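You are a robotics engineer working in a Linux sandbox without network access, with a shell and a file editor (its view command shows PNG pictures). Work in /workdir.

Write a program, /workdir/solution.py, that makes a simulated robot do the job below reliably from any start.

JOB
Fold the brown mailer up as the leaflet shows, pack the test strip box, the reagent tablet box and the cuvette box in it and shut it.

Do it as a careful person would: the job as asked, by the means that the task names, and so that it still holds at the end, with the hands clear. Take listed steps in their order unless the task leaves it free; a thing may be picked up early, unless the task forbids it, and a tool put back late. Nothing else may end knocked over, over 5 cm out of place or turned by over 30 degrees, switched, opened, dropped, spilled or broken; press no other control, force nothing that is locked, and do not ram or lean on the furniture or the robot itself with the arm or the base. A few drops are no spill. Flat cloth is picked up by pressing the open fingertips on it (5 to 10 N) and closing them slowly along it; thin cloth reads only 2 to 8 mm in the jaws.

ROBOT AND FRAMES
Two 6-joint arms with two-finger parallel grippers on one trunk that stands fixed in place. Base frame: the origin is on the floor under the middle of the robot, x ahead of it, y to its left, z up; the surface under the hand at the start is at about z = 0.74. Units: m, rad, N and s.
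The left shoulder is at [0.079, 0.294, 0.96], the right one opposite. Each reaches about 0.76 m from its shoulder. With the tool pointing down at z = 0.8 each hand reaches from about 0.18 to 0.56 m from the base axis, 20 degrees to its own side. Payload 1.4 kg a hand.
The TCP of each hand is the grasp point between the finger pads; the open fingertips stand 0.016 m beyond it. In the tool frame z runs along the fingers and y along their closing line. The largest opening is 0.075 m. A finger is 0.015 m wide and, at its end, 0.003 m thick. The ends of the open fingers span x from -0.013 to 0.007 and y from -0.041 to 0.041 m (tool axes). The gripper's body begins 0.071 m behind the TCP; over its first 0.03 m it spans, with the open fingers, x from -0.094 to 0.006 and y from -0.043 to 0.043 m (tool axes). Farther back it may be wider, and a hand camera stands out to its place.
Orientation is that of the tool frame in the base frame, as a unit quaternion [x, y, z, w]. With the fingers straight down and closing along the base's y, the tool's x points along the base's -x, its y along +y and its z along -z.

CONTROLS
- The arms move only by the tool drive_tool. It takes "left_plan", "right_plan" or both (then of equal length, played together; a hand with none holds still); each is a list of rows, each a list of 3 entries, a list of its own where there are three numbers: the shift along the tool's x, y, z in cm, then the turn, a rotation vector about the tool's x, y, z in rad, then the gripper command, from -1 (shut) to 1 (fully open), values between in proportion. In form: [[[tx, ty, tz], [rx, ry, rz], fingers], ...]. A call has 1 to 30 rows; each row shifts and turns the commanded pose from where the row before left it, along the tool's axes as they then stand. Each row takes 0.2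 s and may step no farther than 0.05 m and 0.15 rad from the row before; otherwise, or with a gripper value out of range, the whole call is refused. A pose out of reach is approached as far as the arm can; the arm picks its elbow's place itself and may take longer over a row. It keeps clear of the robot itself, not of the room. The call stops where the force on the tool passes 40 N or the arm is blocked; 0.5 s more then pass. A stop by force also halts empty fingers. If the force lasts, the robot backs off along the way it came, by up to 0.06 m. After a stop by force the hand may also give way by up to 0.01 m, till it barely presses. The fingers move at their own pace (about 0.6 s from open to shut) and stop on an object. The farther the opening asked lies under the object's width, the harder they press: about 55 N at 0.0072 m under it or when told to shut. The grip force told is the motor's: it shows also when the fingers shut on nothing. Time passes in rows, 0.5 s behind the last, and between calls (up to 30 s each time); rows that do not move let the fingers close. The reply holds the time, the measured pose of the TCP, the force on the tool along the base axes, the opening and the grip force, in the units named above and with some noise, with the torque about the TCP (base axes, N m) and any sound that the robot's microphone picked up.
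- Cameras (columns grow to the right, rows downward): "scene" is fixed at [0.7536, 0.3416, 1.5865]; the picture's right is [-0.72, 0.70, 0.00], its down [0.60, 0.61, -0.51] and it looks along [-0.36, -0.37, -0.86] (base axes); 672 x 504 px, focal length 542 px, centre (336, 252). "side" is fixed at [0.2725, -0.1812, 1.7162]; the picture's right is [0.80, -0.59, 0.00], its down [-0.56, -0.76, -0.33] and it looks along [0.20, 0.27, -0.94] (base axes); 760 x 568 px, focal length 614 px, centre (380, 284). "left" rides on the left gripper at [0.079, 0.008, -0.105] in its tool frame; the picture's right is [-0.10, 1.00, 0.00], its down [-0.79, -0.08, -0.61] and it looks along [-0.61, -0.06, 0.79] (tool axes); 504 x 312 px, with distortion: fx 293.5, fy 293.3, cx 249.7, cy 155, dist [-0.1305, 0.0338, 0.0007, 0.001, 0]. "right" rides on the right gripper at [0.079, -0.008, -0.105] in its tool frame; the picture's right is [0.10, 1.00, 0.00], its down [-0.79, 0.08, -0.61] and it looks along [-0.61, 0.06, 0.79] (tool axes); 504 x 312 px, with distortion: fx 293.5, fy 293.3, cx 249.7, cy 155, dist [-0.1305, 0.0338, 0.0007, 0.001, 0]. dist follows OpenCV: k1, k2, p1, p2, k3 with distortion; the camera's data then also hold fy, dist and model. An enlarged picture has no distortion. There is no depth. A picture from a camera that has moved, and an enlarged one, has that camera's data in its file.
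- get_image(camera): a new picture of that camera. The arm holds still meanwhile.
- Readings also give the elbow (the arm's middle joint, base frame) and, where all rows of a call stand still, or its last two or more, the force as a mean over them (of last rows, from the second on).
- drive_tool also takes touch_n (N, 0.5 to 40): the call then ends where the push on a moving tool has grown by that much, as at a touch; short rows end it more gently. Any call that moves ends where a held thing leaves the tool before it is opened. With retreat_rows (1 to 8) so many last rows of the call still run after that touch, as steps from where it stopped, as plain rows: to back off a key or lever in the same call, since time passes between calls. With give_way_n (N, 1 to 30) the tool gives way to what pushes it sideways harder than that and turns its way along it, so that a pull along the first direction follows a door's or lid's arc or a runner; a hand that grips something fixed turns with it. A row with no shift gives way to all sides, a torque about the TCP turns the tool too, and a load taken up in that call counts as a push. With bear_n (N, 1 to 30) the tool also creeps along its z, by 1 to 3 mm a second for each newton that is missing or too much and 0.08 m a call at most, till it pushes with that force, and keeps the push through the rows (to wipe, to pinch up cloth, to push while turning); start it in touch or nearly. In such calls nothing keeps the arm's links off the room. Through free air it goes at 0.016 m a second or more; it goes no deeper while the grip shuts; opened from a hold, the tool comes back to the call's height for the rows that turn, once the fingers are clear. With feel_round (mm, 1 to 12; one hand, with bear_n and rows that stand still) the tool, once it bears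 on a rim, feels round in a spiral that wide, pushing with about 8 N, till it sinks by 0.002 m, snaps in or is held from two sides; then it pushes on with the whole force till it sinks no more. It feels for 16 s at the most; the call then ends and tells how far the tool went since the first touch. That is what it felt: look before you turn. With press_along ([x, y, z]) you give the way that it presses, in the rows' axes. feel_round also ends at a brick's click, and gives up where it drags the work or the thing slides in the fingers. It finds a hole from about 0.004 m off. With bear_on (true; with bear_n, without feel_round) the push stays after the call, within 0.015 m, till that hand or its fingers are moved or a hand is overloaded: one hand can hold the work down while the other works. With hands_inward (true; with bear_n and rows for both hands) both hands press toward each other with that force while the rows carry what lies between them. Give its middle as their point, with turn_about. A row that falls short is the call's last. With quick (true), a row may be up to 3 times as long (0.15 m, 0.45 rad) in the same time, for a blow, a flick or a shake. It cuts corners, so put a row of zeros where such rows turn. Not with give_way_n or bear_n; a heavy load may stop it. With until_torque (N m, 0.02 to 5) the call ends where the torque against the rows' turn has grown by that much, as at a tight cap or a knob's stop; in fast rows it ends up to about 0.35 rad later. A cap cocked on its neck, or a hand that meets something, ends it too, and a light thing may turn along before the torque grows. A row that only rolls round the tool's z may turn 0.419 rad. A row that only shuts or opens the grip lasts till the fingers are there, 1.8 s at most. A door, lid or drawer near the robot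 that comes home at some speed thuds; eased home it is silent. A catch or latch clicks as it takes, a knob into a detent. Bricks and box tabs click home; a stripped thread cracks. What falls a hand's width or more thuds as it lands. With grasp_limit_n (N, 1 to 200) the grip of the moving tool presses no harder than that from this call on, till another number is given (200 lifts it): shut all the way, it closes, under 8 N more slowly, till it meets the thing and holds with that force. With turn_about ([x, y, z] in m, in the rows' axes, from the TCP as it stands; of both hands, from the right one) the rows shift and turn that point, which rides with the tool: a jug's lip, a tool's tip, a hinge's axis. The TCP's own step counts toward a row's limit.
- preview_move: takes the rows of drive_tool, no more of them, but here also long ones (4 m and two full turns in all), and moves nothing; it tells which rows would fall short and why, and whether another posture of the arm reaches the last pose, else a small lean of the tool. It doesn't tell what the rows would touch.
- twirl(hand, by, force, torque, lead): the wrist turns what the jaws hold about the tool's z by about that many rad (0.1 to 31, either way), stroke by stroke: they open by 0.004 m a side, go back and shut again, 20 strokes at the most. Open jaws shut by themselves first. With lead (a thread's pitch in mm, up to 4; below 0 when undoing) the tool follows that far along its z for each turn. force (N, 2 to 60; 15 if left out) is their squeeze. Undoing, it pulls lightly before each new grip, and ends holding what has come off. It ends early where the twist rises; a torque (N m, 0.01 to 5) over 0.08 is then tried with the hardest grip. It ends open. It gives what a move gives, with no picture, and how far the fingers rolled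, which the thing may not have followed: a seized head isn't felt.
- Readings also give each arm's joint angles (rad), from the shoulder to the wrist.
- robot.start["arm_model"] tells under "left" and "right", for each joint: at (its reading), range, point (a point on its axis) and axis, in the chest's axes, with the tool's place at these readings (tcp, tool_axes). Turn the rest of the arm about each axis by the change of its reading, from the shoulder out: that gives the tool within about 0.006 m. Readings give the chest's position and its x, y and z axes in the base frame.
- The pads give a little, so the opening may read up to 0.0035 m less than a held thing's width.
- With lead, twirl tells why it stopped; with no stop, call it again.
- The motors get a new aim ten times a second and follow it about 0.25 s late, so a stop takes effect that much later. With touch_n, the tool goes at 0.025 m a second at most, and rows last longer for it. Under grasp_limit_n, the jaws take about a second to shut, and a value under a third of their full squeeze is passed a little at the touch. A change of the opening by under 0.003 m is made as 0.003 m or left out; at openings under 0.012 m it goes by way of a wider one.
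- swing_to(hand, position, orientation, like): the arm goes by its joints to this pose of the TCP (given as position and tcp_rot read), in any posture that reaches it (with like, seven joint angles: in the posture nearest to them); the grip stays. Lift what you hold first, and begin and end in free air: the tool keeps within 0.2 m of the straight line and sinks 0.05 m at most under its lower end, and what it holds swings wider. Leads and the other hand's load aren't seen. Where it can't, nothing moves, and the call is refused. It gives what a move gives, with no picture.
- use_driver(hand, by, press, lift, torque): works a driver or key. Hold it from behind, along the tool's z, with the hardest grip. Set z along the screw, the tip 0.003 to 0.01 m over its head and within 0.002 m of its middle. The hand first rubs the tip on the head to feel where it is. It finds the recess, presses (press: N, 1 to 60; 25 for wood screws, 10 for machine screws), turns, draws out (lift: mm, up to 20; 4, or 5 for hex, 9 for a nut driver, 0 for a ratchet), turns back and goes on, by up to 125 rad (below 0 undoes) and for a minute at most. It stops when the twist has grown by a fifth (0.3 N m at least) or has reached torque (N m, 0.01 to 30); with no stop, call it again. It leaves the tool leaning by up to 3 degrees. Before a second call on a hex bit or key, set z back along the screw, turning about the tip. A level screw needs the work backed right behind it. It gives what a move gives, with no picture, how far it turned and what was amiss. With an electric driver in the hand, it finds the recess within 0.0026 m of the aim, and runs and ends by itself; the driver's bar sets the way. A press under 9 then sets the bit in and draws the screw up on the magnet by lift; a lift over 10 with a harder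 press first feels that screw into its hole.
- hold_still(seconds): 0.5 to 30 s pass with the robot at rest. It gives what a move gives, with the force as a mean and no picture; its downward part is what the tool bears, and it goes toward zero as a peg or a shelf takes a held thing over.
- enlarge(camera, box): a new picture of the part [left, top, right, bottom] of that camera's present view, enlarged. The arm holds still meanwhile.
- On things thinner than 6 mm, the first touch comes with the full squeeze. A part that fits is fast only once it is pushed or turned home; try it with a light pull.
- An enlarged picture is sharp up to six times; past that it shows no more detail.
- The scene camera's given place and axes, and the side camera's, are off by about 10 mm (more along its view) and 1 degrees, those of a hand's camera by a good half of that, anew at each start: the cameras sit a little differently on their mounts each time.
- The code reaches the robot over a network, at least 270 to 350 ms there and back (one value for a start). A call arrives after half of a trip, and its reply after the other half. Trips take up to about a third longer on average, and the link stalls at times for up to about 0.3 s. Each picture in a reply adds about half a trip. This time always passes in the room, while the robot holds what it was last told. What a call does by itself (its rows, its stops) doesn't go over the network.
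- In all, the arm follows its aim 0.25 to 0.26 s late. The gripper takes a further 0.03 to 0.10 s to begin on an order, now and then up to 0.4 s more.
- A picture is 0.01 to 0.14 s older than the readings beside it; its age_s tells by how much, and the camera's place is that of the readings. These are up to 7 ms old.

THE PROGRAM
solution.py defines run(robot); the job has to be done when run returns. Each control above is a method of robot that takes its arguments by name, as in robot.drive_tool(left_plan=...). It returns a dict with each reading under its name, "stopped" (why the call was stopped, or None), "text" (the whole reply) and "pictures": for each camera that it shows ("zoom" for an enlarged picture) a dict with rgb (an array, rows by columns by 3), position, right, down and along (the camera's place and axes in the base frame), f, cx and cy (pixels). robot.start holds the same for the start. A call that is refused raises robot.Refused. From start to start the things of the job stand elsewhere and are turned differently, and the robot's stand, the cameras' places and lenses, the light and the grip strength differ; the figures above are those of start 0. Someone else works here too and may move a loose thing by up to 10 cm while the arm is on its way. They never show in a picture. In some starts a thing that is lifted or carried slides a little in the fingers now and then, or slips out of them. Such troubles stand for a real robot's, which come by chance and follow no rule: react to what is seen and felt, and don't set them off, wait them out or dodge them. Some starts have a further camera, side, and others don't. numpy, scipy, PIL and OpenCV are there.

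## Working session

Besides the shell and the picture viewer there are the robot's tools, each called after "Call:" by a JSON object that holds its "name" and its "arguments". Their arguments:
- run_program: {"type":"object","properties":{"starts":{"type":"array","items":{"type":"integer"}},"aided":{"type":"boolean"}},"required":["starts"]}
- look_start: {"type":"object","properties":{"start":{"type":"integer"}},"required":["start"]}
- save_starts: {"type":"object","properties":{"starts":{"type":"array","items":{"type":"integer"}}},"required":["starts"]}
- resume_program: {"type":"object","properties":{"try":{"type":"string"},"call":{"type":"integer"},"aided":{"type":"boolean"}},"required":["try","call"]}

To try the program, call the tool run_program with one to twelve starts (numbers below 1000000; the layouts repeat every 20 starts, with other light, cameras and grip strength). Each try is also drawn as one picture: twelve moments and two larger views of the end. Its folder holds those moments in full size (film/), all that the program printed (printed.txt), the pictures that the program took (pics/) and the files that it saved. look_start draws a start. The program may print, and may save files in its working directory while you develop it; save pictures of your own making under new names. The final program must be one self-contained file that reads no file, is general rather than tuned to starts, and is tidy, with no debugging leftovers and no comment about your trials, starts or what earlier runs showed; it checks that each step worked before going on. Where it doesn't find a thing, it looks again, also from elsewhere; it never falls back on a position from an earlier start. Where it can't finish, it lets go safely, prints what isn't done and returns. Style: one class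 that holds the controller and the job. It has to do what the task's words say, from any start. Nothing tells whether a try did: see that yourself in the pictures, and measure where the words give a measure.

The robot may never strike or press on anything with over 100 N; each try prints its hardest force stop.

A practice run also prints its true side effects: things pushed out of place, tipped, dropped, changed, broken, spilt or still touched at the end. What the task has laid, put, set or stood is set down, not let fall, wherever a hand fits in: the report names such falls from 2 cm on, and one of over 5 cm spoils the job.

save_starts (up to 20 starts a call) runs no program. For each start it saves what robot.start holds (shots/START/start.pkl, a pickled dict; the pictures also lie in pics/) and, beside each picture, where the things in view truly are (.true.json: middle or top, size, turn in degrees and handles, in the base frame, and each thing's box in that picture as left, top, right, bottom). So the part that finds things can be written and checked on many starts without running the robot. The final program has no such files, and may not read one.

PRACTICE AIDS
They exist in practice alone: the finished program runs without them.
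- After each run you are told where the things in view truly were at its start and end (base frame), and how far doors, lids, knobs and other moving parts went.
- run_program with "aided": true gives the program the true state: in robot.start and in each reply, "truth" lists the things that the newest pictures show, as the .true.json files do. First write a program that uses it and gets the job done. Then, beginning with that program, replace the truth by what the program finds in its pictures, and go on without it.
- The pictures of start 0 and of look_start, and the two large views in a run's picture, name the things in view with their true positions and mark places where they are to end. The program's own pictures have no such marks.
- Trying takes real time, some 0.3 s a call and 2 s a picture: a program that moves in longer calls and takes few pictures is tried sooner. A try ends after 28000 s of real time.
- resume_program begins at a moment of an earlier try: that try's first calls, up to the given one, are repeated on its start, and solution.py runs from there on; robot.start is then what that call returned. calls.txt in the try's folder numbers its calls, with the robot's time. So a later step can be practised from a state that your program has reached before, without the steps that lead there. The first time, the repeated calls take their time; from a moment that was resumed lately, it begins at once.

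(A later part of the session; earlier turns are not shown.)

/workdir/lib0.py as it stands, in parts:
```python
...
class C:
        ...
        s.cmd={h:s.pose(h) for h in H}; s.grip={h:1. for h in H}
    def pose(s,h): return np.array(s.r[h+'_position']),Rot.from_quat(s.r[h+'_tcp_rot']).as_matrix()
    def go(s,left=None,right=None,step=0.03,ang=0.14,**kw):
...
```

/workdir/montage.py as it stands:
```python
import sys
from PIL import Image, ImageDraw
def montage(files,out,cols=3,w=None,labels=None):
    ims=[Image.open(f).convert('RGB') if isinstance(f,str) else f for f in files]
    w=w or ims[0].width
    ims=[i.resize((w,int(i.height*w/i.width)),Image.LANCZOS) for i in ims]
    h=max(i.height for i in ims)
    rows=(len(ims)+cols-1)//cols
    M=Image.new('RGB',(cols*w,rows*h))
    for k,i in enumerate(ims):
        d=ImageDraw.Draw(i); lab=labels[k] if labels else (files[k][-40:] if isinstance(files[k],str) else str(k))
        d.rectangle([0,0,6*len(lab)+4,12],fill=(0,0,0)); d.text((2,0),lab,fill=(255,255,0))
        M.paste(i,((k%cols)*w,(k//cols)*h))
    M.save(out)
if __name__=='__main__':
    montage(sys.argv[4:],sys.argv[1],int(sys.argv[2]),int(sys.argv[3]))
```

Call:
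{"name": "run_program", "arguments": {"starts": [0]}}

```text
start 0: the program ran to its end; ended at 45 s after 36 calls; force stops 0; side effects: none; picture: runs/003_start0/film.png
truly, at the start (base frame, m): brown mailer middle [0.381, 0.035, 0.741], turned -109.0 degrees; test strip box middle [0.588, 0.28, 0.748], turned 170.0 degrees; brown mailer inside top [0.385, 0.033, 0.743], turned -109.0 degrees; reagent tablet box middle [0.62, 0.202, 0.749], turned 89.0 degrees; cuvette box middle [0.45, -0.307, 0.748], turned -36.0 degrees; brown mailer right outer wall middle [0.34, -0.088, 0.741], turned to -0.0 degrees (shut 90.0, open 0.0); brown mailer right wall top middle [0.329, -0.12, 0.741], turned to 0.0 degrees (shut 90.0, open 0.0); brown mailer left front ear middle [0.34, 0.174, 0.741], turned to -0.0 degrees (shut 90.0, open 0.0); brown mailer right inner wall middle [0.318, -0.151, 0.741], turned to 0.0 degrees (shut 90.0, open 0.0); brown mailer right front ear middle [0.264, -0.051, 0.741], turned to -0.0 degrees (shut 90.0, open 0.0); brown mailer left wall top middle [0.432, 0.189, 0.741], turned to 0.0 degrees (shut 90.0, open 0.0); brown mailer left outer wall middle [0.422, 0.157, 0.741], turned to -0.0 degrees (shut 90.0, open 0.0); brown mailer right back ear middle [0.422, -0.104, 0.741], turned to 0.0 degrees (shut 90.0, open 0.0); brown mailer left inner wall middle [0.443, 0.221, 0.741], turned to 0.0 degrees (shut 90.0, open 0.0); brown mailer front wall middle [0.301, 0.061, 0.741], turned to 0.0 degrees (shut 90.0, open 0.0); brown mailer back wall middle [0.461, 0.008, 0.741], turned to -0.0 degrees (shut 90.0, open 0.0)
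truly, at the end (base frame, m): brown mailer middle [0.381, 0.035, 0.741], turned -109.0 degrees; test strip box middle [0.588, 0.28, 0.748], turned 170.0 degrees; brown mailer inside top [0.385, 0.033, 0.743], turned -109.0 degrees; reagent tablet box middle [0.62, 0.202, 0.749], turned 89.0 degrees; cuvette box middle [0.45, -0.307, 0.748], turned -36.0 degrees; brown mailer back wall middle [0.461, 0.008, 0.741], turned to -0.0 degrees (shut 90.0, open 0.0); brown mailer left back ear middle [0.497, 0.121, 0.741], turned to 0.0 degrees (shut 90.0, open 0.0); brown mailer lid middle [0.54, -0.018, 0.741], turned to -0.0 degrees (shut 90.0, open 0.0); brown mailer left outer wall middle [0.422, 0.157, 0.741], turned to -0.0 degrees (shut 90.0, open 0.0); brown mailer left lid wing middle [0.575, 0.085, 0.741], turned to 0.0 degrees (shut 90.0, open 0.0); brown mailer left inner wall middle [0.443, 0.221, 0.741], turned to 0.0 degrees (shut 90.0, open 0.0); brown mailer left wall top middle [0.432, 0.189, 0.741], turned to 0.0 degrees (shut 90.0, open 0.0); brown mailer front wall middle [0.301, 0.061, 0.741], turned to 0.0 degrees (shut 90.0, open 0.0); brown mailer right back ear middle [0.422, -0.104, 0.741], turned to 0.0 degrees (shut 90.0, open 0.0); brown mailer left front ear middle [0.34, 0.174, 0.741], turned to -0.0 degrees (shut 90.0, open 0.0); brown mailer right outer wall middle [0.34, -0.088, 0.741], turned to -0.0 degrees (shut 90.0, open 0.0)
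truly, parts that move: brown mailer right outer wall turns from 90 (shut) to 0 (open) degrees: -0 at the start, -0 to -0 on the way, -0 at the end; brown mailer right wall top turns from 90 (shut) to 0 (open) degrees: 0 at the start, 0 to 0 on the way, 0 at the end; brown mailer left front ear turns from 90 (shut) to 0 (open) degrees: -0 at the start, -0 to -0 on the way, -0 at the end; brown mailer right inner wall turns from 90 (shut) to 0 (open) degrees: 0 at the start, 0 to 0 on the way, 0 at the end; brown mailer right front ear turns from 90 (shut) to 0 (open) degrees: -0 at the start, -0 to -0 on the way, -0 at the end; brown mailer left wall top turns from 90 (shut) to 0 (open) degrees: 0 at the start, 0 to 0 on the way, 0 at the end; brown mailer left outer wall turns from 90 (shut) to 0 (open) degrees: -0 at the start, -0 to -0 on the way, -0 at the end; brown mailer right back ear turns from 90 (shut) to 0 (open) degrees: 0 at the start, 0 to 0 on the way, 0 at the end
]
left t 13.4 cmd [0.312 0.42  0.92 ] err mm [-0.9  0.3  0.2] deg [ 0.3  0.1 -0.2] F [-2.2, 0.7, -0.9] gap 0.075  []
right t 13.4 cmd [ 0.3   -0.338  0.92 ] err mm [-0.3 -0.6  0.3] deg [-0.3  0.   0.1] F [0.5, -0.1, 0.1] gap 0.075  []
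left t 14.6 cmd [0.312 0.42  0.918] err mm [0.2 0.3 0.8] deg [ 0.3  0.1 -0.2] F [-0.4, 0.5, 0.3] gap 0.075  []
right t 14.6 cmd [ 0.3   -0.338  0.922] err mm [-0.4 -0.6 -0.5] deg [-0.3  0.   0.1] F [-0.5, 0.3, -1.6] gap 0.075  []
left t 15.7 cmd [0.312 0.42  0.916] err mm [-0.7 -0.1  1.2] deg [ 0.3  0.2 -0.2] F [0.4, 0.0, 0.8] gap 0.075  []
right t 15.7 cmd [ 0.3   -0.338  0.924] err mm [-0.5 -0.3  0.1] deg [-0.3  0.   0.1] F [-0.2, -1.6, -1.4] gap 0.075  []
left t 16.7 cmd [0.312 0.42  0.914] err mm [-1.4  0.2  1.3] deg [ 0.3  0.2 -0.2] F [1.3, -0.8, 1.2] gap 0.075  []
right t 16.7 cmd [ 0.3   -0.338  0.926] err mm [-0.3 -0.1  0.2] deg [-0.3  0.   0.2] F [-0.2, -1.1, -2.0] gap 0.075  []
left t 17.8 cmd [0.312 0.42  0.912] err mm [-0.8  0.9  1.8] deg [ 0.3  0.1 -0.1] F [-0.7, -0.5, 0.5] gap 0.075  []
right t 17.8 cmd [ 0.3   -0.338  0.928] err mm [-0.7 -1.1  0.3] deg [-0.3  0.   0. ] F [-3.3, 0.3, -1.6] gap 0.075  []
left t 18.9 cmd [0.312 0.42  0.91 ] err mm [-1.3  0.3  1.2] deg [ 0.3  0.1 -0.1] F [1.3, -0.4, 1.9] gap 0.075  []
right t 18.9 cmd [ 0.3   -0.338  0.93 ] err mm [-0.8 -1.3  0. ] deg [-0.3  0.   0. ] F [0.0, 0.6, -1.3] gap 0.075  []
right t 22.8 cmd [0.45 0.05 1.  ] err mm [-0.6 -2.5  0.2] deg [-0.1  0.3 -0.3] F [-2.5, -3.0, 1.8] gap 0.075  []
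right t 23.9 cmd [0.45 0.05 1.  ] err mm [-0.7 -2.5  0.2] deg [-0.2  0.4 -0.3] F [-1.5, -1.8, 0.8] gap 0.075  []
[0.4493, 0.0475, 1.0002] [-0.269, 0.657, 0.269, 0.651]
right t 27.1 cmd [0.45 0.05 1.  ] err mm [-0.3 -2.3 -0.1] deg [0.  0.2 0. ] F [-0.2, 0.0, 0.9] gap 0.0  []
right t 28.2 cmd [0.45 0.05 1.  ] err mm [-0.3 -2.3 -0.1] deg [0.  0.2 0. ] F [-0.9, -0.7, 0.1] gap 0.0  []
[0.4497, 0.0477, 0.9999] [-0.27, 0.654, 0.271, 0.652]
right t 33.3 cmd [0.45 0.05 1.  ] err mm [-0.4  0.3  0. ] deg [-0.2 -0.2 -0.2] F [0.2, 0.2, 3.5] gap 0.0  []
right t 34.4 cmd [0.45 0.05 1.  ] err mm [-0.3  0.3  0.3] deg [-0.1 -0.2 -0.2] F [0.6, -0.5, 2.1] gap 0.0  []
[0.4497, 0.0503, 1.0003] [0.27, 0.653, 0.653, 0.273]
right t 41.9 cmd [0.45 0.05 1.  ] err mm [-0.5 -0.5  0.9] deg [-0.   0.1  0. ] F [-0.8, -1.5, 3.2] gap 0.075  []
right t 42.9 cmd [0.45 0.05 1.  ] err mm [-0.6 -0.5  0.9] deg [-0.   0.1  0. ] F [0.2, -0.5, 1.1] gap 0.075  []
[0.4494, 0.0495, 1.0009] [0.654, -0.271, 0.27, -0.653]
```

```bash
cd /workdir; head -20 runs/003_start0/printed.txt; python3 montage.py v/g.png 4 500 $(ls runs/003_start0/pics/*zoom.png)
```

```text
left t 2.6 cmd [0.3  0.42 0.92] err mm [ 1.3 -1.8  2. ] deg [0.3 0.1 0. ] F [-2.4, -1.3, -0.2] gap 0.075  []
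right t 2.6 cmd [ 0.3  -0.35  0.92] err mm [-1.6 -0.8 -0.3] deg [-0.3  0.  -0.1] F [-0.1, 0.1, 1.8] gap 0.075  []
left t 3.6 cmd [0.3  0.42 0.92] err mm [ 1.2 -1.7  2. ] deg [0.3 0.1 0. ] F [-1.2, -0.3, -0.8] gap 0.075  []
right t 3.6 cmd [ 0.3  -0.35  0.92] err mm [-1.7 -0.9 -0.3] deg [-0.3  0.  -0.2] F [-0.1, 0.1, 0.4] gap 0.075  []
left t 4.7 cmd [0.3  0.42 0.92] err mm [ 1.3 -1.7  2. ] deg [0.3 0.1 0. ] F [-1.7, -0.3, -0.2] gap 0.075  []
right t 4.7 cmd [ 0.3  -0.35  0.92] err mm [-1.8 -0.9 -0.3] deg [-0.3  0.  -0.2] F [0.0, 0.6, 0.6] gap 0.075  []
left t 5.8 cmd [0.3  0.42 0.92] err mm [ 1.3 -1.7  2. ] deg [0.3 0.1 0. ] F [-1.4, -1.1, -0.6] gap 0.075  []
right t 5.8 cmd [ 0.3  -0.35  0.92] err mm [-1.8 -0.9 -0.3] deg [-0.3  0.  -0.2] F [-0.2, -0.2, 0.1] gap 0.075  []
left t 6.9 cmd [0.302 0.42  0.92 ] err mm [ 0.9 -1.3  2.4] deg [0.5 0.1 0. ] F [-3.0, -0.2, -0.2] gap 0.075  []
right t 6.9 cmd [ 0.3   -0.348  0.92 ] err mm [-1.1 -1.3 -0.6] deg [-0.3  0.   0. ] F [-0.7, -0.9, 0.8] gap 0.075  []
left t 8.0 cmd [0.304 0.42  0.92 ] err mm [-0.1 -0.9  1.5] deg [0.3 0.1 0. ] F [-1.9, -0.2, -1.3] gap 0.075  []
right t 8.0 cmd [ 0.3   -0.346  0.92 ] err mm [-0.7 -0.4 -0.5] deg [-0.3  0.   0.1] F [0.3, -0.3, 0.3] gap 0.075  []
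left t 9.0 cmd [0.306 0.42  0.92 ] err mm [-0.4 -0.5  1.6] deg [0.5 0.1 0. ] F [-1.9, -0.5, -0.7] gap 0.075  []
right t 9.0 cmd [ 0.3   -0.344  0.92 ] err mm [-0.6 -0.6  0.2] deg [-0.3  0.   0.1] F [-2.7, -0.5, -1.4] gap 0.075  []
left t 10.2 cmd [0.308 0.42  0.92 ] err mm [-0.3  0.2  1.3] deg [ 0.5  0.1 -0.1] F [-2.4, -1.9, -0.1] gap 0.075  []
right t 10.2 cmd [ 0.3   -0.342  0.92 ] err mm [-0.5 -1.3 -0.9] deg [-0.3  0.   0.1] F [0.8, -0.5, 0.7] gap 0.075  []
left t 11.2 cmd [0.31 0.42 0.92] err mm [-0.9 -0.3  0.3] deg [ 0.3  0.1 -0.2] F [-4.3, -1.1, -0.5] gap 0.075  []
right t 11.2 cmd [ 0.3  -0.34  0.92] err mm [-0.3 -1.5 -0.1] deg [-0.3  0.   0.1] F [-0.1, -0.3, -1.0] gap 0.075  []
left t 12.3 cmd [0.312 0.42  0.92 ] err mm [-0.9  0.3  0.2] deg [ 0.3  0.1 -0.2] F [-2.7, -0.7, 1.0] gap 0.075  []
right t 12.3 cmd [ 0.3   -0.338  0.92 ] err mm [-0.3 -0.6  0.3] deg [-0.3  0.   0.1] F [0.7, -1.1, -0.4] gap 0.075  []
```

View /workdir/v/g.png

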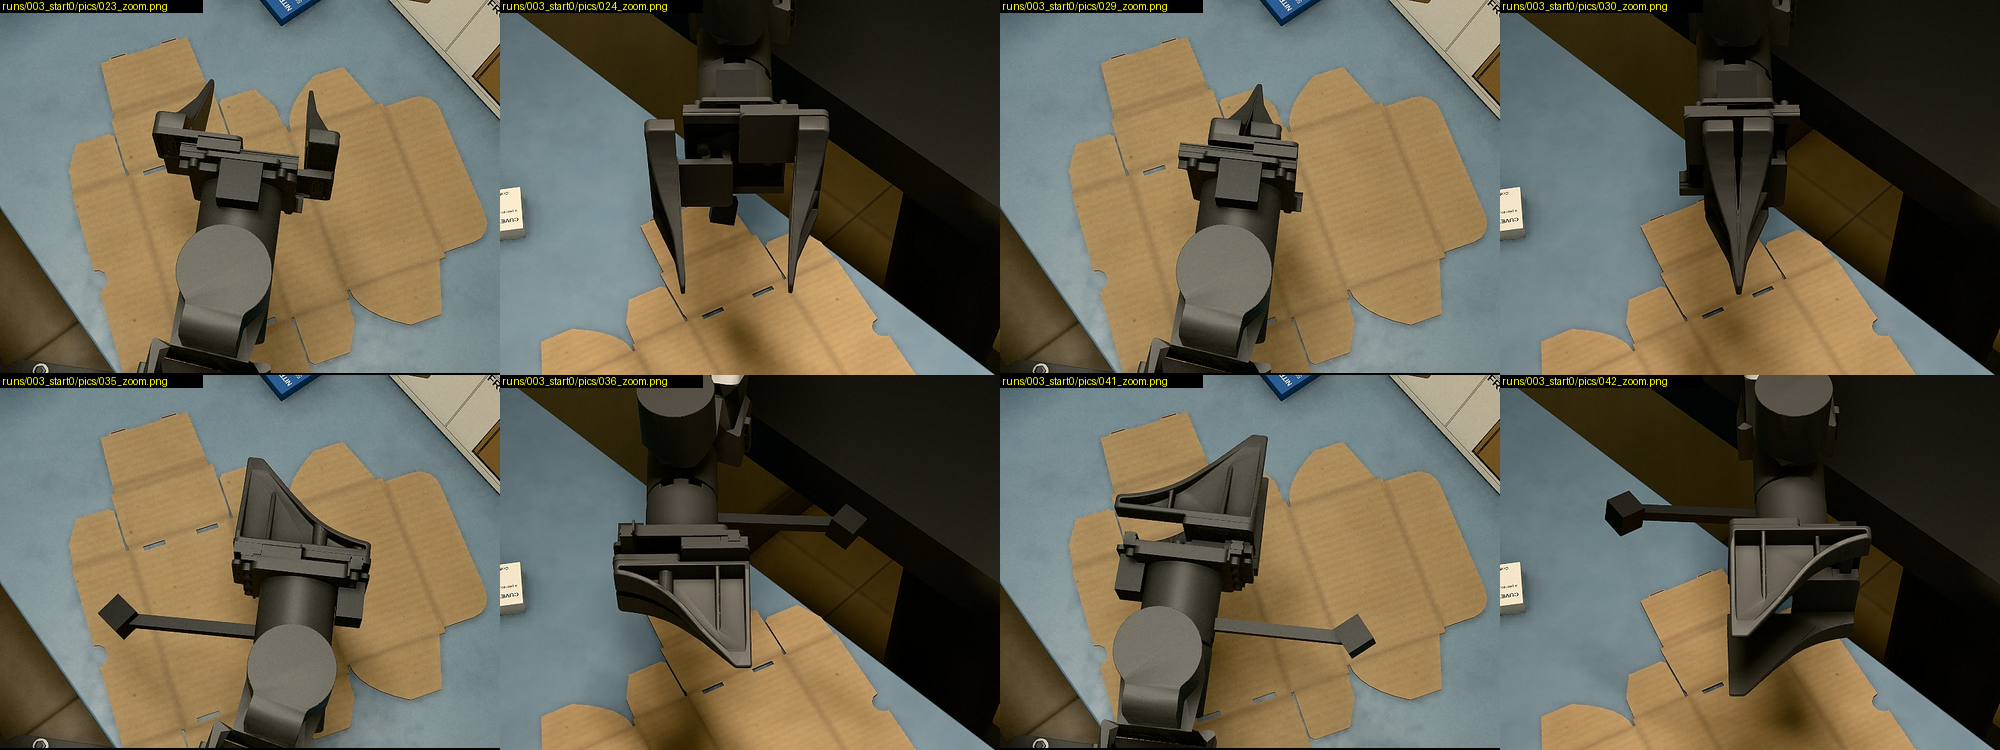

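```bash
cd /workdir; cat > rect2.py <<'E'
import json,numpy as np,cv2
from PIL import Image
from scipy.spatial.transform import Rotation as Rot
from montage import montage
def proj(cam,P):
    d=P-np.array(cam['position']); z=d@np.array(cam['along'])
    return np.stack([cam['f']*(d@np.array(cam['right']))/z+cam['cx'],cam['f']*(d@np.array(cam['down']))/z+cam['cy']],-1)
def rect(f,p,q,ax,off):
    cam=json.load(open(f+'.json')); im=np.array(Image.open(f+'.png').convert('RGB'))
    R=Rot.from_quat(q).as_matrix(); S=4
    a=np.arange(-120,120,1/S)/1000; z=np.arange(-160,40,1/S)/1000
    A,Z=np.meshgrid(a,z); L=np.zeros(A.shape+(3,)); L[...,ax]=A; L[...,2]=Z; L[...,1-ax]=off
    px=proj(cam,L@R.T+p).astype(np.float32)
    o=cv2.remap(im,px[...,0],px[...,1],cv2.INTER_CUBIC); o=(255*(o/255.)**.6).astype(np.uint8)
    for k in range(-160,40,20):
        y=int((k+160)*S); cv2.line(o,(0,y),(o.shape[1],y),(255,0,0),1); cv2.putText(o,str(k),(0,y-2),0,.5,(255,255,0))
    for k in range(-120,120,20):
        x=int((k+120)*S); cv2.line(o,(x,0),(x,o.shape[0]),(255,0,0),1); cv2.putText(o,str(k),(x,30),0,.5,(255,255,0))
    return Image.fromarray(o)
d='runs/003_start0/pics/'
montage([rect(d+'035_zoom',[0.4497, 0.0503, 1.0003],[0.27, 0.653, 0.653, 0.273],0,0),rect(d+'030_zoom',[0.4497, 0.0477, 0.9999],[-0.27, 0.654, 0.271, 0.652],1,0.005),],'v/g.png',2)
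E
python3 rect2.py
```

```text
(no output)
```

View /workdir/v/g.png

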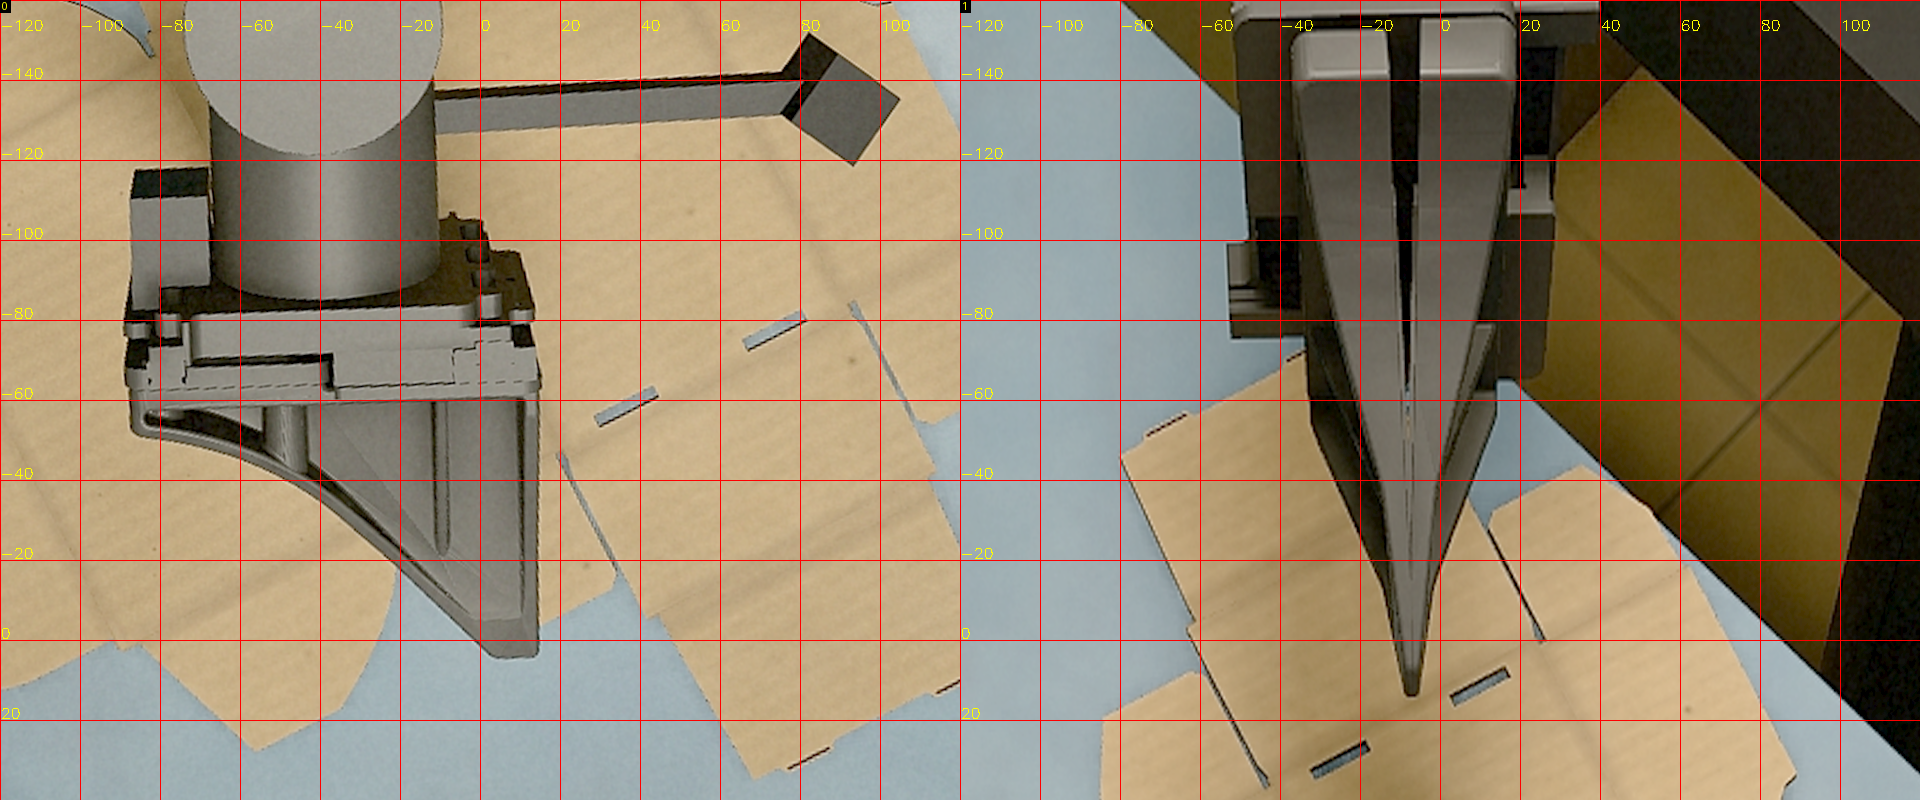

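```bash
cd /workdir
cat > lib0.py <<'E'
import numpy as np, pickle, cv2, time
from scipy.spatial.transform import Rotation as Rot
np.set_printoptions(precision=1,suppress=True,linewidth=200)
DOWN=np.diag([-1.,1,-1])
def rz(a): return Rot.from_euler('z',a,degrees=True).as_matrix()
def ry(a): return Rot.from_euler('y',a,degrees=True).as_matrix()
def rx(a): return Rot.from_euler('x',a,degrees=True).as_matrix()
def ori(head,lu=0,lv=0):
    "head: direction of finger triangle; wrist leans toward +u / +v by lu / lv"
    return ry(lu)@rx(-lv)@rz(head)@DOWN
H=('left','right')
SH={'front wall':'F','back wall':'B','left front ear':'lfe','right front ear':'rfe','left back ear':'lbe','right back ear':'rbe','left outer wall':'lo','right outer wall':'ro','left wall top':'lt','right wall top':'rt','left inner wall':'li','right inner wall':'ri','lid':'lid','left lid wing':'lw','right lid wing':'rw'}
class C:
    def __init__(s,robot):
        s.robot=robot; s.r=robot.start; s.cams=dict(robot.start['pictures'])
        s.cmd={h:s.pose(h) for h in H}; s.grip={h:s.r[h+'_finger_gap']/.0375-1 for h in H}
        s.frame()
    def frame(s):
        for t in s.r.get('truth',[]):
            if t['name']=='brown mailer':
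                s.o=np.array([*t['centre'][:2],.74]); s.th=t['yaw']+90; s.M=rz(s.th)
    def pose(s,h): return np.array(s.r[h+'_position']),Rot.from_quat(s.r[h+'_tcp_rot']).as_matrix()
    def W(s,tip,R):
        R=s.M@R; return s.o+s.M@np.array(tip)/1000-.016*R[:,2],R
    def tip(s,pose): return s.M.T@(pose[0]+.016*pose[1][:,2]-s.o)*1000
    def rows(s,h,way,step,ang):
        p,R=s.cmd[h]; out=[]
        for t in way:
            q,Q=s.W(t[0],t[1])
            if len(t)>2: s.grip[h]=t[2]
            a=p+.016*R[:,2]; b=q+.016*Q[:,2]; w=Rot.from_matrix(R.T@Q).as_rotvec(); R0=R
            n=max(1,int(np.ceil(np.linalg.norm(b-a)*1000/step-1e-6)),int(np.ceil(np.linalg.norm(w)/ang)))
            for k in range(1,n+1):
                Rn=R0@Rot.from_rotvec(w*k/n).as_matrix(); pn=a+(b-a)*k/n-.016*Rn[:,2]
                out.append([(R.T@(pn-p)*100).tolist(),(w/n).tolist(),float(s.grip[h])]); p,R=pn,Rn
        s.cmd[h]=(p,R); return out
    def go(s,left=None,right=None,step=30,ang=0.14,tag='',**kw):
        plans={h:s.rows(h,t if isinstance(t,list) else [t],step,ang) for h,t in zip(H,(left,right)) if t is not None}
        n=max(map(len,plans.values()))
        for h in plans: plans[h]+=[[[0,0,0],[0,0,0],float(s.grip[h])]]*(n-len(plans[h]))
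        for k in range(0,n,30):
            s.r=s.robot.drive_tool(**{h+'_plan':plans[h][k:k+30] for h in plans},**kw)
            if s.r['stopped']: break
        s.log(tag,plans)
        if s.r['stopped'] or 'bear_n' in kw:
            for h in plans: s.cmd[h]=s.pose(h)
        return s.r
    def log(s,tag='',hands=()):
        o=f"{tag} t{s.r['time']}"
        for h in hands:
            o+=f" | {h[0]} {s.tip(s.pose(h))} e{s.tip(s.pose(h))-s.tip(s.cmd[h])} F{s.M.T@s.r[h+'_wrist_force']} g{s.r[h+'_finger_gap']*1000:.1f}"
        ex=[l for l in s.r['text'].split('\n') if not (l.startswith(('left_','right_','time','chest')) or 'joints allow' in l)]
        print(o,s.r['stopped'] or '',*ex); 
        st=s.state()
        if st!=getattr(s,'last',''): print('      ',st)
        s.last=st
    def state(s):
        o=''
        for t in sorted(s.r.get('truth',[]),key=lambda t:t['name']):
            if t['name']=='brown mailer': o+=f"M{s.M.T@(np.array(t['centre'])-s.o)*1000} {t['yaw']+90-s.th:.0f} tilt{t['tilt']} "
            elif 'now' in t and abs(t['now'])>.5: o+=f"{SH.get(t['name'][13:],t['name'][13:])}={t['now']:.0f} "
        return o
    def px(s,cam,P):
        c=CAMS.get(cam) or s.cams[cam]; d=np.array(P)-c['position']; z=d@c['along']
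        return np.array([c['f']*(d@c['right'])/z+c['cx'],c['f']*(d@c['down'])/z+c['cy']]),c['f']/z
    def zoom(s,cam,P=(0,0,30),size=300):
        q,k=s.px(cam,s.o+s.M@np.array(P)/1000); w=size*k/2000; ww,hh={'scene':(672,504),'side':(760,568)}[cam]
        r=s.robot.enlarge(camera=cam,box=[int(max(0,q[0]-w*4/3)),int(max(0,q[1]-w)),int(min(ww,q[0]+w*4/3)),int(min(hh,q[1]+w))])
        s.r['truth']=r.get('truth',[]); print('   zoom',s.state())
    def pic(s,cam):
        r=s.robot.get_image(camera=cam); s.r['truth']=r.get('truth',[]); print('   pic',cam,s.state())
CAMS={}
E
cat lib0.py > solution.py; cat >> solution.py <<'E'
def run(robot):
    c=C(robot)
    RL=ori(-90,10,35); RR=ori(90,0,-25)
    c.go(left=([20,60,60],RL,-1),right=([-126,-40,60],RR,-1))
    c.go(left=([20,60,15],RL),right=([-126,-40,15],RR))
    c.go(left=([20,60,-10],RL),step=3,touch_n=5,tag='touchL')
    p=c.tip(c.pose('left'))
    c.go(left=(p-[0,0,6],RL),tag='press')
    c.go(right=([-126,-40,-10],RR),step=3,touch_n=3,tag='touchR')
    p=c.tip(c.pose('right')); z=p[2]
    c.zoom('scene');c.pic('right')
    for u in range(-123,-104,3):
        c.go(right=([u,-40,z],RR),tag='in')
    for a in range(5,46,5):
        r=54
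        c.go(right=([-54-r*np.cos(np.radians(a)),-40,z+r*np.sin(np.radians(a))],RR),tag='up')
    c.zoom('scene');c.pic('right')
E
```

```text
(no output)
```

Call:
{"name": "run_program", "arguments": {"starts": [0], "aided": true}}

```text
start 0: the program ran to its end; ended at 30 s after 25 calls; force stops 0; side effects: kit box is still touched; picture: runs/004_start0/film.png
truly, at the start (base frame, m): brown mailer middle [0.381, 0.035, 0.741], turned -109.0 degrees; test strip box middle [0.588, 0.28, 0.748], turned 170.0 degrees; brown mailer inside top [0.385, 0.033, 0.743], turned -109.0 degrees; reagent tablet box middle [0.62, 0.202, 0.749], turned 89.0 degrees; cuvette box middle [0.45, -0.307, 0.748], turned -36.0 degrees; brown mailer right outer wall middle [0.34, -0.088, 0.741], turned to -0.0 degrees (shut 90.0, open 0.0); brown mailer right wall top middle [0.329, -0.12, 0.741], turned to 0.0 degrees (shut 90.0, open 0.0); brown mailer left front ear middle [0.34, 0.174, 0.741], turned to -0.0 degrees (shut 90.0, open 0.0); brown mailer right inner wall middle [0.318, -0.151, 0.741], turned to 0.0 degrees (shut 90.0, open 0.0); brown mailer right front ear middle [0.264, -0.051, 0.741], turned to -0.0 degrees (shut 90.0, open 0.0); brown mailer left wall top middle [0.432, 0.189, 0.741], turned to 0.0 degrees (shut 90.0, open 0.0); brown mailer left outer wall middle [0.422, 0.157, 0.741], turned to -0.0 degrees (shut 90.0, open 0.0); brown mailer right back ear middle [0.422, -0.104, 0.741], turned to 0.0 degrees (shut 90.0, open 0.0); brown mailer left inner wall middle [0.443, 0.221, 0.741], turned to 0.0 degrees (shut 90.0, open 0.0); brown mailer front wall middle [0.301, 0.061, 0.741], turned to 0.0 degrees (shut 90.0, open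 0.0); brown mailer back wall middle [0.461, 0.008, 0.741], turned to -0.0 degrees (shut 90.0, open 0.0)
truly, at the end (base frame, m): brown mailer middle [0.388, 0.03, 0.741], turned -104.0 degrees; test strip box middle [0.588, 0.28, 0.748], turned 170.0 degrees; brown mailer inside top [0.391, 0.029, 0.743], turned -104.0 degrees; reagent tablet box middle [0.62, 0.202, 0.749], turned 89.0 degrees; cuvette box middle [0.45, -0.307, 0.748], turned -36.0 degrees; brown mailer left outer wall middle [0.419, 0.155, 0.742], turned to 0.0 degrees (shut 90.0, open 0.0); brown mailer front wall middle [0.306, 0.051, 0.742], turned to 0.4 degrees (shut 90.0, open 0.0); brown mailer left back ear middle [0.497, 0.125, 0.742], turned to 0.0 degrees (shut 90.0, open 0.0); brown mailer left wall top middle [0.427, 0.188, 0.742], turned to -0.0 degrees (shut 90.0, open 0.0); brown mailer right front ear middle [0.278, -0.065, 0.742], turned to 0.0 degrees (shut 90.0, open 0.0); brown mailer back wall middle [0.47, 0.009, 0.741], turned to 0.0 degrees (shut 90.0, open 0.0); brown mailer left front ear middle [0.336, 0.165, 0.742], turned to 0.0 degrees (shut 90.0, open 0.0); brown mailer left inner wall middle [0.435, 0.22, 0.742], turned to -0.0 degrees (shut 90.0, open 0.0); brown mailer right outer wall middle [0.356, -0.095, 0.741], turned to -0.0 degrees (shut 90.0, open 0.0); brown mailer left lid wing middle [0.577, 0.095, 0.742], turned to 0.0 degrees (shut 90.0, open 0.0); brown mailer lid middle [0.55, -0.011, 0.741], turned to -0.0 degrees (shut 90.0, open 0.0)
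truly, parts that move: brown mailer right outer wall turns from 90 (shut) to 0 (open) degrees: -0 at the start, -0 to -0 on the way, -0 at the end; brown mailer right wall top turns from 90 (shut) to 0 (open) degrees: 0 at the start, 0 to 0 on the way, 0 at the end; brown mailer left front ear turns from 90 (shut) to 0 (open) degrees: -0 at the start, -0 to -0 on the way, 0 at the end; brown mailer right inner wall turns from 90 (shut) to 0 (open) degrees: 0 at the start, 0 to 0 on the way, 0 at the end; brown mailer right front ear turns from 90 (shut) to 0 (open) degrees: -0 at the start, -0 to -0 on the way, 0 at the end; brown mailer left wall top turns from 90 (shut) to 0 (open) degrees: 0 at the start, 0 to 0 on the way, -0 at the end; brown mailer left outer wall turns from 90 (shut) to 0 (open) degrees: -0 at the start, -0 to -0 on the way, 0 at the end; brown mailer right back ear turns from 90 (shut) to 0 (open) degrees: 0 at the start, 0 to 0 on the way, 0 at the end
125.7  -42.4   14.3] e[ 0.3 -2.4 -0.7] F[ 0.  -0.1  2.2] g0.0 
touchL t6.7 | l [21.  60.8  9.3] e[ 1.   0.8 19.3] F[0.9 0.4 0.8] g0.0 stopped in row 5 (left hand): the force on the tool changed by as much as was asked; the commanded pose now lies on the row's line, as far along as the tool got stopped in row 5 (left hand): the force on the tool changed by as much as was asked; the commanded pose now lies on the row's line, as far along as the tool got
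       M[0. 0. 2.] 0 tilt0 
press t7.8 | l [20.7 60.9  7.5] e[-0.3  0.1  4.2] F[1.2 1.8 8.6] g0.0 
       M[0. 0. 1.] 0 tilt0 
touchR t9.6 | r [-125.8  -42.1    7.3] e[ 0.2 -2.1 17.3] F[-1.  -0.4  0.7] g0.0 stopped in row 4 (right hand): the force on the tool changed by as much as was asked; the commanded pose now lies on the row's line, as far along as the tool got stopped in row 4 (right hand): the force on the tool changed by as much as was asked; the commanded pose now lies on the row's line, as far along as the tool got
   zoom M[0. 0. 1.] 0 tilt0 
   pic right M[0. 0. 1.] 0 tilt0 
in t11.8 | r [-122.3  -40.2    7.6] e[ 0.7 -0.2  0.3] F[-1.4 -3.3  1. ] g0.0 
in t12.9 | r [-120.4  -40.8    7.9] e[-0.4 -0.8  0.6] F[-1.7  0.1 -1.4] g0.0 
in t14.0 | r [-119.2  -41.8    7.7] e[-2.2 -1.8  0.4] F[-2.7 -3.   1.6] g0.0 
       M[ 0.3 -0.9  1. ] 1 tilt0 
in t15.1 | r [-117.9  -42.4    7.7] e[-3.9 -2.4  0.4] F[-2.  -2.9  0.7] g0.0 
       M[ 1.3 -0.6  1. ] 1 tilt0 
in t16.3 | r [-117.4  -42.6    7.5] e[-6.4 -2.6  0.2] F[-3.7 -2.9  3.7] g0.0 
in t17.6 | r [-116.1  -43.4    7.5] e[-8.1 -3.4  0.3] F[-3.  -2.   2.9] g0.0 
in t18.8 | r [-112.4  -45.4    7.4] e[-7.4 -5.4  0.1] F[-2.2 -2.6  3.4] g0.0 
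       M[ 4.8 -1.5  1. ] 3 tilt0 
up t19.9 | r [-108.9  -42.6   11. ] e[-1.1 -2.6 -1. ] F[ 1.   1.  -1.6] g0.0 
       M[ 8.2 -2.4  1. ] 5 tilt0 
up t21.0 | r [-107.4  -40.8   15.6] e[-0.2 -0.8 -1.1] F[-0.3 -0.3 -1.7] g0.0 
up t22.1 | r [-106.3  -41.5   20.2] e[-0.2 -1.5 -1.1] F[-0.3 -0.  -3.4] g0.0 
up t23.1 | r [-103.9  -41.8   25.2] e[ 0.9 -1.8 -0.6] F[-0.5  1.  -1.8] g0.0 
up t24.2 | r [-102.4  -41.7   28.3] e[ 0.5 -1.7 -1.8] F[ 0.9  1.3 -1.9] g0.0 
up t25.3 | r [-101.1  -41.    33.4] e[-0.3 -1.  -0.9] F[-0.1 -0.1 -1.4] g0.0 
up t26.4 | r [-98.3 -40.6  37.9] e[-0.1 -0.6 -0.4] F[-1.2  0.7 -3.2] g0.0 
up t27.4 | r [-95.4 -41.1  41.2] e[ 0.  -1.1 -0.8] F[-1.1  0.5 -1.8] g0.0 
up t28.5 | r [-91.6 -41.4  44.9] e[ 0.6 -1.4 -0.6] F[-0.2  0.  -1.5] g0.0 
   zoom M[ 8.2 -2.4  1. ] 5 tilt0 
   pic right M[ 8.2 -2.4  1. ] 5 tilt0
```

```bash
cd /workdir; cat > show.sh <<'E'
#!/bin/bash
# show.sh [cols] [width] [run]: montage of the pictures the last run took
d=${3:-$(ls -d runs/* | sort -V | tail -1)}
python3 montage.py v/s.png ${1:-3} ${2:-560} $(ls $d/pics/*.png | grep -v '/000_')
echo $d
E
chmod +x show.sh; ./show.sh 2 700
```

```text
runs/004_start0
```

View /workdir/v/s.png

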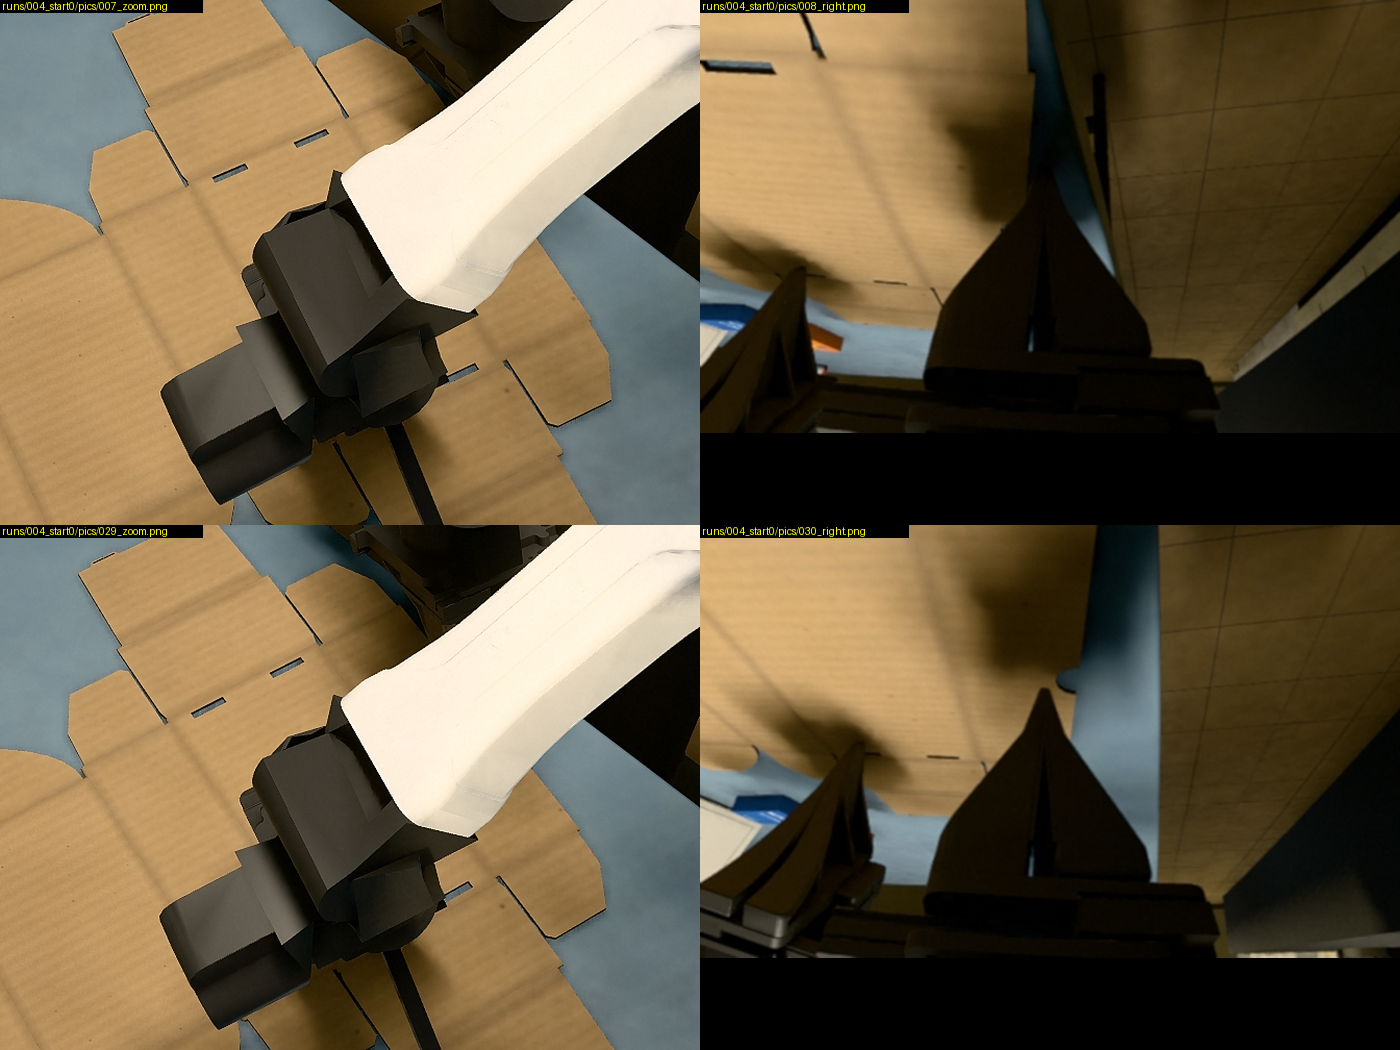

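```bash
cd /workdir; python3 - <<'E'
s=open('lib0.py').read()
s=s.replace("DOWN=np.diag","LOG=open('log.txt','w');T0=time.time()\ndef print(*a): LOG.write(' '.join(map(str,a))+'\\n'); LOG.flush()\nDOWN=np.diag",1)
s=s.replace("print(o,s.r['stopped'] or '',*ex); ","print(o,*[e[:110] for e in ex])")
s=s.replace("        s.log(tag,plans)\n","        if tag or s.r['stopped'] or 'reach' in s.r['text'] or 'sound' in s.r['text']: s.log(tag,plans)\n")
s=s.replace("""        if s.r['stopped'] or 'bear_n' in kw:
            for h in plans: s.cmd[h]=s.pose(h)""","""        if s.r['stopped'] or 'bear_n' in kw:
            for h in plans:
                a,b=old[h][0],s.cmd[h][0]; d=b-a; q=s.pose(h)[0]
                if 'touch_n' in kw and d@d>0: s.cmd[h]=(a+d*((q-a)@d)/(d@d),s.cmd[h][1])
                else: s.cmd[h]=s.pose(h)""")
s=s.replace("        plans={h:s.rows","        old=dict(s.cmd)\n        plans={h:s.rows")
s=s.replace("CAMS={}","""    def ang(s,n):
        for t in s.r.get('truth',[]):
            if SH.get(t['name'][13:])==n: return t['now']
    def touch(s,h,uv,R,n=3,z0=20):
        s.go(**{h:([*uv,z0],R)}); s.go(**{h:([*uv,-25],R)},step=4,touch_n=n)
        return s.tip(s.pose(h))[2]
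CAMS={}""")
s=s.replace("if tag or s.r['stopped'] or","if tag or (s.r['stopped'] and 'touch_n' not in kw) or")
open('lib0.py','w').write(s)
E
cat > log.sh <<'E'
#!/bin/bash
d=${1:-$(ls -d runs/* | sort -V | tail -1)}; echo $d; cat $d/log.txt; cat $d/printed.txt
E
chmod +x log.sh
cat lib0.py > solution.py; cat >> solution.py <<'E'
def run(robot):
    c=C(robot)
    RL=ori(-90,0,25)
    c.go(left=([0,20,60],RL,1),right=([0,-240,60],ori(0),1))
    z=c.touch('left',[0,20],RL,5)
    c.go(left=([0,20,z-9],RL),tag='press')
    c.pic('scene')
    # right inner wall, lower open finger as a spatula
    for lean,g,dz,inter in ((60,1,2,10),(45,1,2,10),(30,1,2,10),(15,1,2,10),(30,-1,2,10)):
        c.frame()
        R=ori(0,0,-lean); off=R@np.array([0,-(g+1)*18.75,0])
        c.go(right=(np.array([0,-245,30])-off,R,g))
        z=c.touch('right',(np.array([0,-245,0])-off)[:2],R,3,z0=20-off[2])+off[2]
        print('VARIANT',lean,g,'z',z)
        for v in (-230,-224,-218,-212):
            c.go(right=(np.array([0,v,z-dz])-off,R),step=3,tag='in')
        for a in (10,20,30):
            r=46
            c.go(right=(np.array([0,-166-r*np.cos(np.radians(a)),z+r*np.sin(np.radians(a))])-off,R),step=3,tag='up')
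        c.zoom('scene',(0,-200,0),160)
        c.go(right=(np.array([0,-250,30])-off,R),step=10,tag='back')
    print('real',time.time()-T0)
E
```

```text
(no output)
```

Call:
{"name": "run_program", "arguments": {"starts": [0], "aided": true}}

```text
start 0: the program ran to its end; ended at 108 s after 65 calls; force stops 9, the hardest at 53 N; side effects: none; picture: runs/005_start0/film.png
truly, at the start (base frame, m): brown mailer middle [0.381, 0.035, 0.741], turned -109.0 degrees; test strip box middle [0.588, 0.28, 0.748], turned 170.0 degrees; brown mailer inside top [0.385, 0.033, 0.743], turned -109.0 degrees; reagent tablet box middle [0.62, 0.202, 0.749], turned 89.0 degrees; cuvette box middle [0.45, -0.307, 0.748], turned -36.0 degrees; brown mailer right outer wall middle [0.34, -0.088, 0.741], turned to -0.0 degrees (shut 90.0, open 0.0); brown mailer right wall top middle [0.329, -0.12, 0.741], turned to 0.0 degrees (shut 90.0, open 0.0); brown mailer left front ear middle [0.34, 0.174, 0.741], turned to -0.0 degrees (shut 90.0, open 0.0); brown mailer right inner wall middle [0.318, -0.151, 0.741], turned to 0.0 degrees (shut 90.0, open 0.0); brown mailer right front ear middle [0.264, -0.051, 0.741], turned to -0.0 degrees (shut 90.0, open 0.0); brown mailer left wall top middle [0.432, 0.189, 0.741], turned to 0.0 degrees (shut 90.0, open 0.0); brown mailer left outer wall middle [0.422, 0.157, 0.741], turned to -0.0 degrees (shut 90.0, open 0.0); brown mailer right back ear middle [0.422, -0.104, 0.741], turned to 0.0 degrees (shut 90.0, open 0.0); brown mailer left inner wall middle [0.443, 0.221, 0.741], turned to 0.0 degrees (shut 90.0, open 0.0); brown mailer front wall middle [0.301, 0.061, 0.741], turned to 0.0 degrees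 (shut 90.0, open 0.0); brown mailer back wall middle [0.461, 0.008, 0.741], turned to -0.0 degrees (shut 90.0, open 0.0)
truly, at the end (base frame, m): brown mailer middle [0.395, 0.062, 0.742], turned -113.0 degrees; test strip box middle [0.588, 0.28, 0.748], turned 170.0 degrees; brown mailer inside top [0.398, 0.06, 0.743], turned -113.0 degrees; reagent tablet box middle [0.62, 0.202, 0.749], turned 89.0 degrees; cuvette box middle [0.45, -0.307, 0.748], turned -36.0 degrees; brown mailer back wall middle [0.473, 0.028, 0.741], turned to -0.0 degrees (shut 90.0, open 0.0); brown mailer right inner wall middle [0.318, -0.119, 0.741], turned to 0.0 degrees (shut 90.0, open 0.0); brown mailer front wall middle [0.317, 0.095, 0.742], turned to 0.0 degrees (shut 90.0, open 0.0); brown mailer right wall top middle [0.331, -0.088, 0.741], turned to -0.0 degrees (shut 90.0, open 0.0); brown mailer left outer wall middle [0.445, 0.18, 0.742], turned to 0.0 degrees (shut 90.0, open 0.0); brown mailer left back ear middle [0.518, 0.138, 0.742], turned to 0.0 degrees (shut 90.0, open 0.0); brown mailer right outer wall middle [0.344, -0.057, 0.742], turned to -0.0 degrees (shut 90.0, open 0.0); brown mailer left front ear middle [0.365, 0.204, 0.742], turned to 0.0 degrees (shut 90.0, open 0.0); brown mailer right back ear middle [0.424, -0.08, 0.742], turned to 0.0 degrees (shut 90.0, open 0.0); brown mailer right front ear middle [0.272, -0.015, 0.742], turned to 0.0 degrees (shut 90.0, open 0.0); brown mailer left wall top middle [0.459, 0.212, 0.742], turned to -0.0 degrees (shut 90.0, open 0.0)
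truly, parts that move: brown mailer right outer wall turns from 90 (shut) to 0 (open) degrees: -0 at the start, -0 to -0 on the way, -0 at the end; brown mailer right wall top turns from 90 (shut) to 0 (open) degrees: 0 at the start, 0 to 0 on the way, -0 at the end; brown mailer left front ear turns from 90 (shut) to 0 (open) degrees: -0 at the start, -0 to -0 on the way, 0 at the end; brown mailer right inner wall turns from 90 (shut) to 0 (open) degrees: 0 at the start, 0 to 0 on the way, 0 at the end; brown mailer right front ear turns from 90 (shut) to 0 (open) degrees: -0 at the start, -0 to -0 on the way, 0 at the end; brown mailer left wall top turns from 90 (shut) to 0 (open) degrees: 0 at the start, 0 to 0 on the way, -0 at the end; brown mailer left outer wall turns from 90 (shut) to 0 (open) degrees: -0 at the start, -0 to -0 on the way, 0 at the end; brown mailer right back ear turns from 90 (shut) to 0 (open) degrees: 0 at the start, 0 to 0.1 on the way, 0 at the end
```

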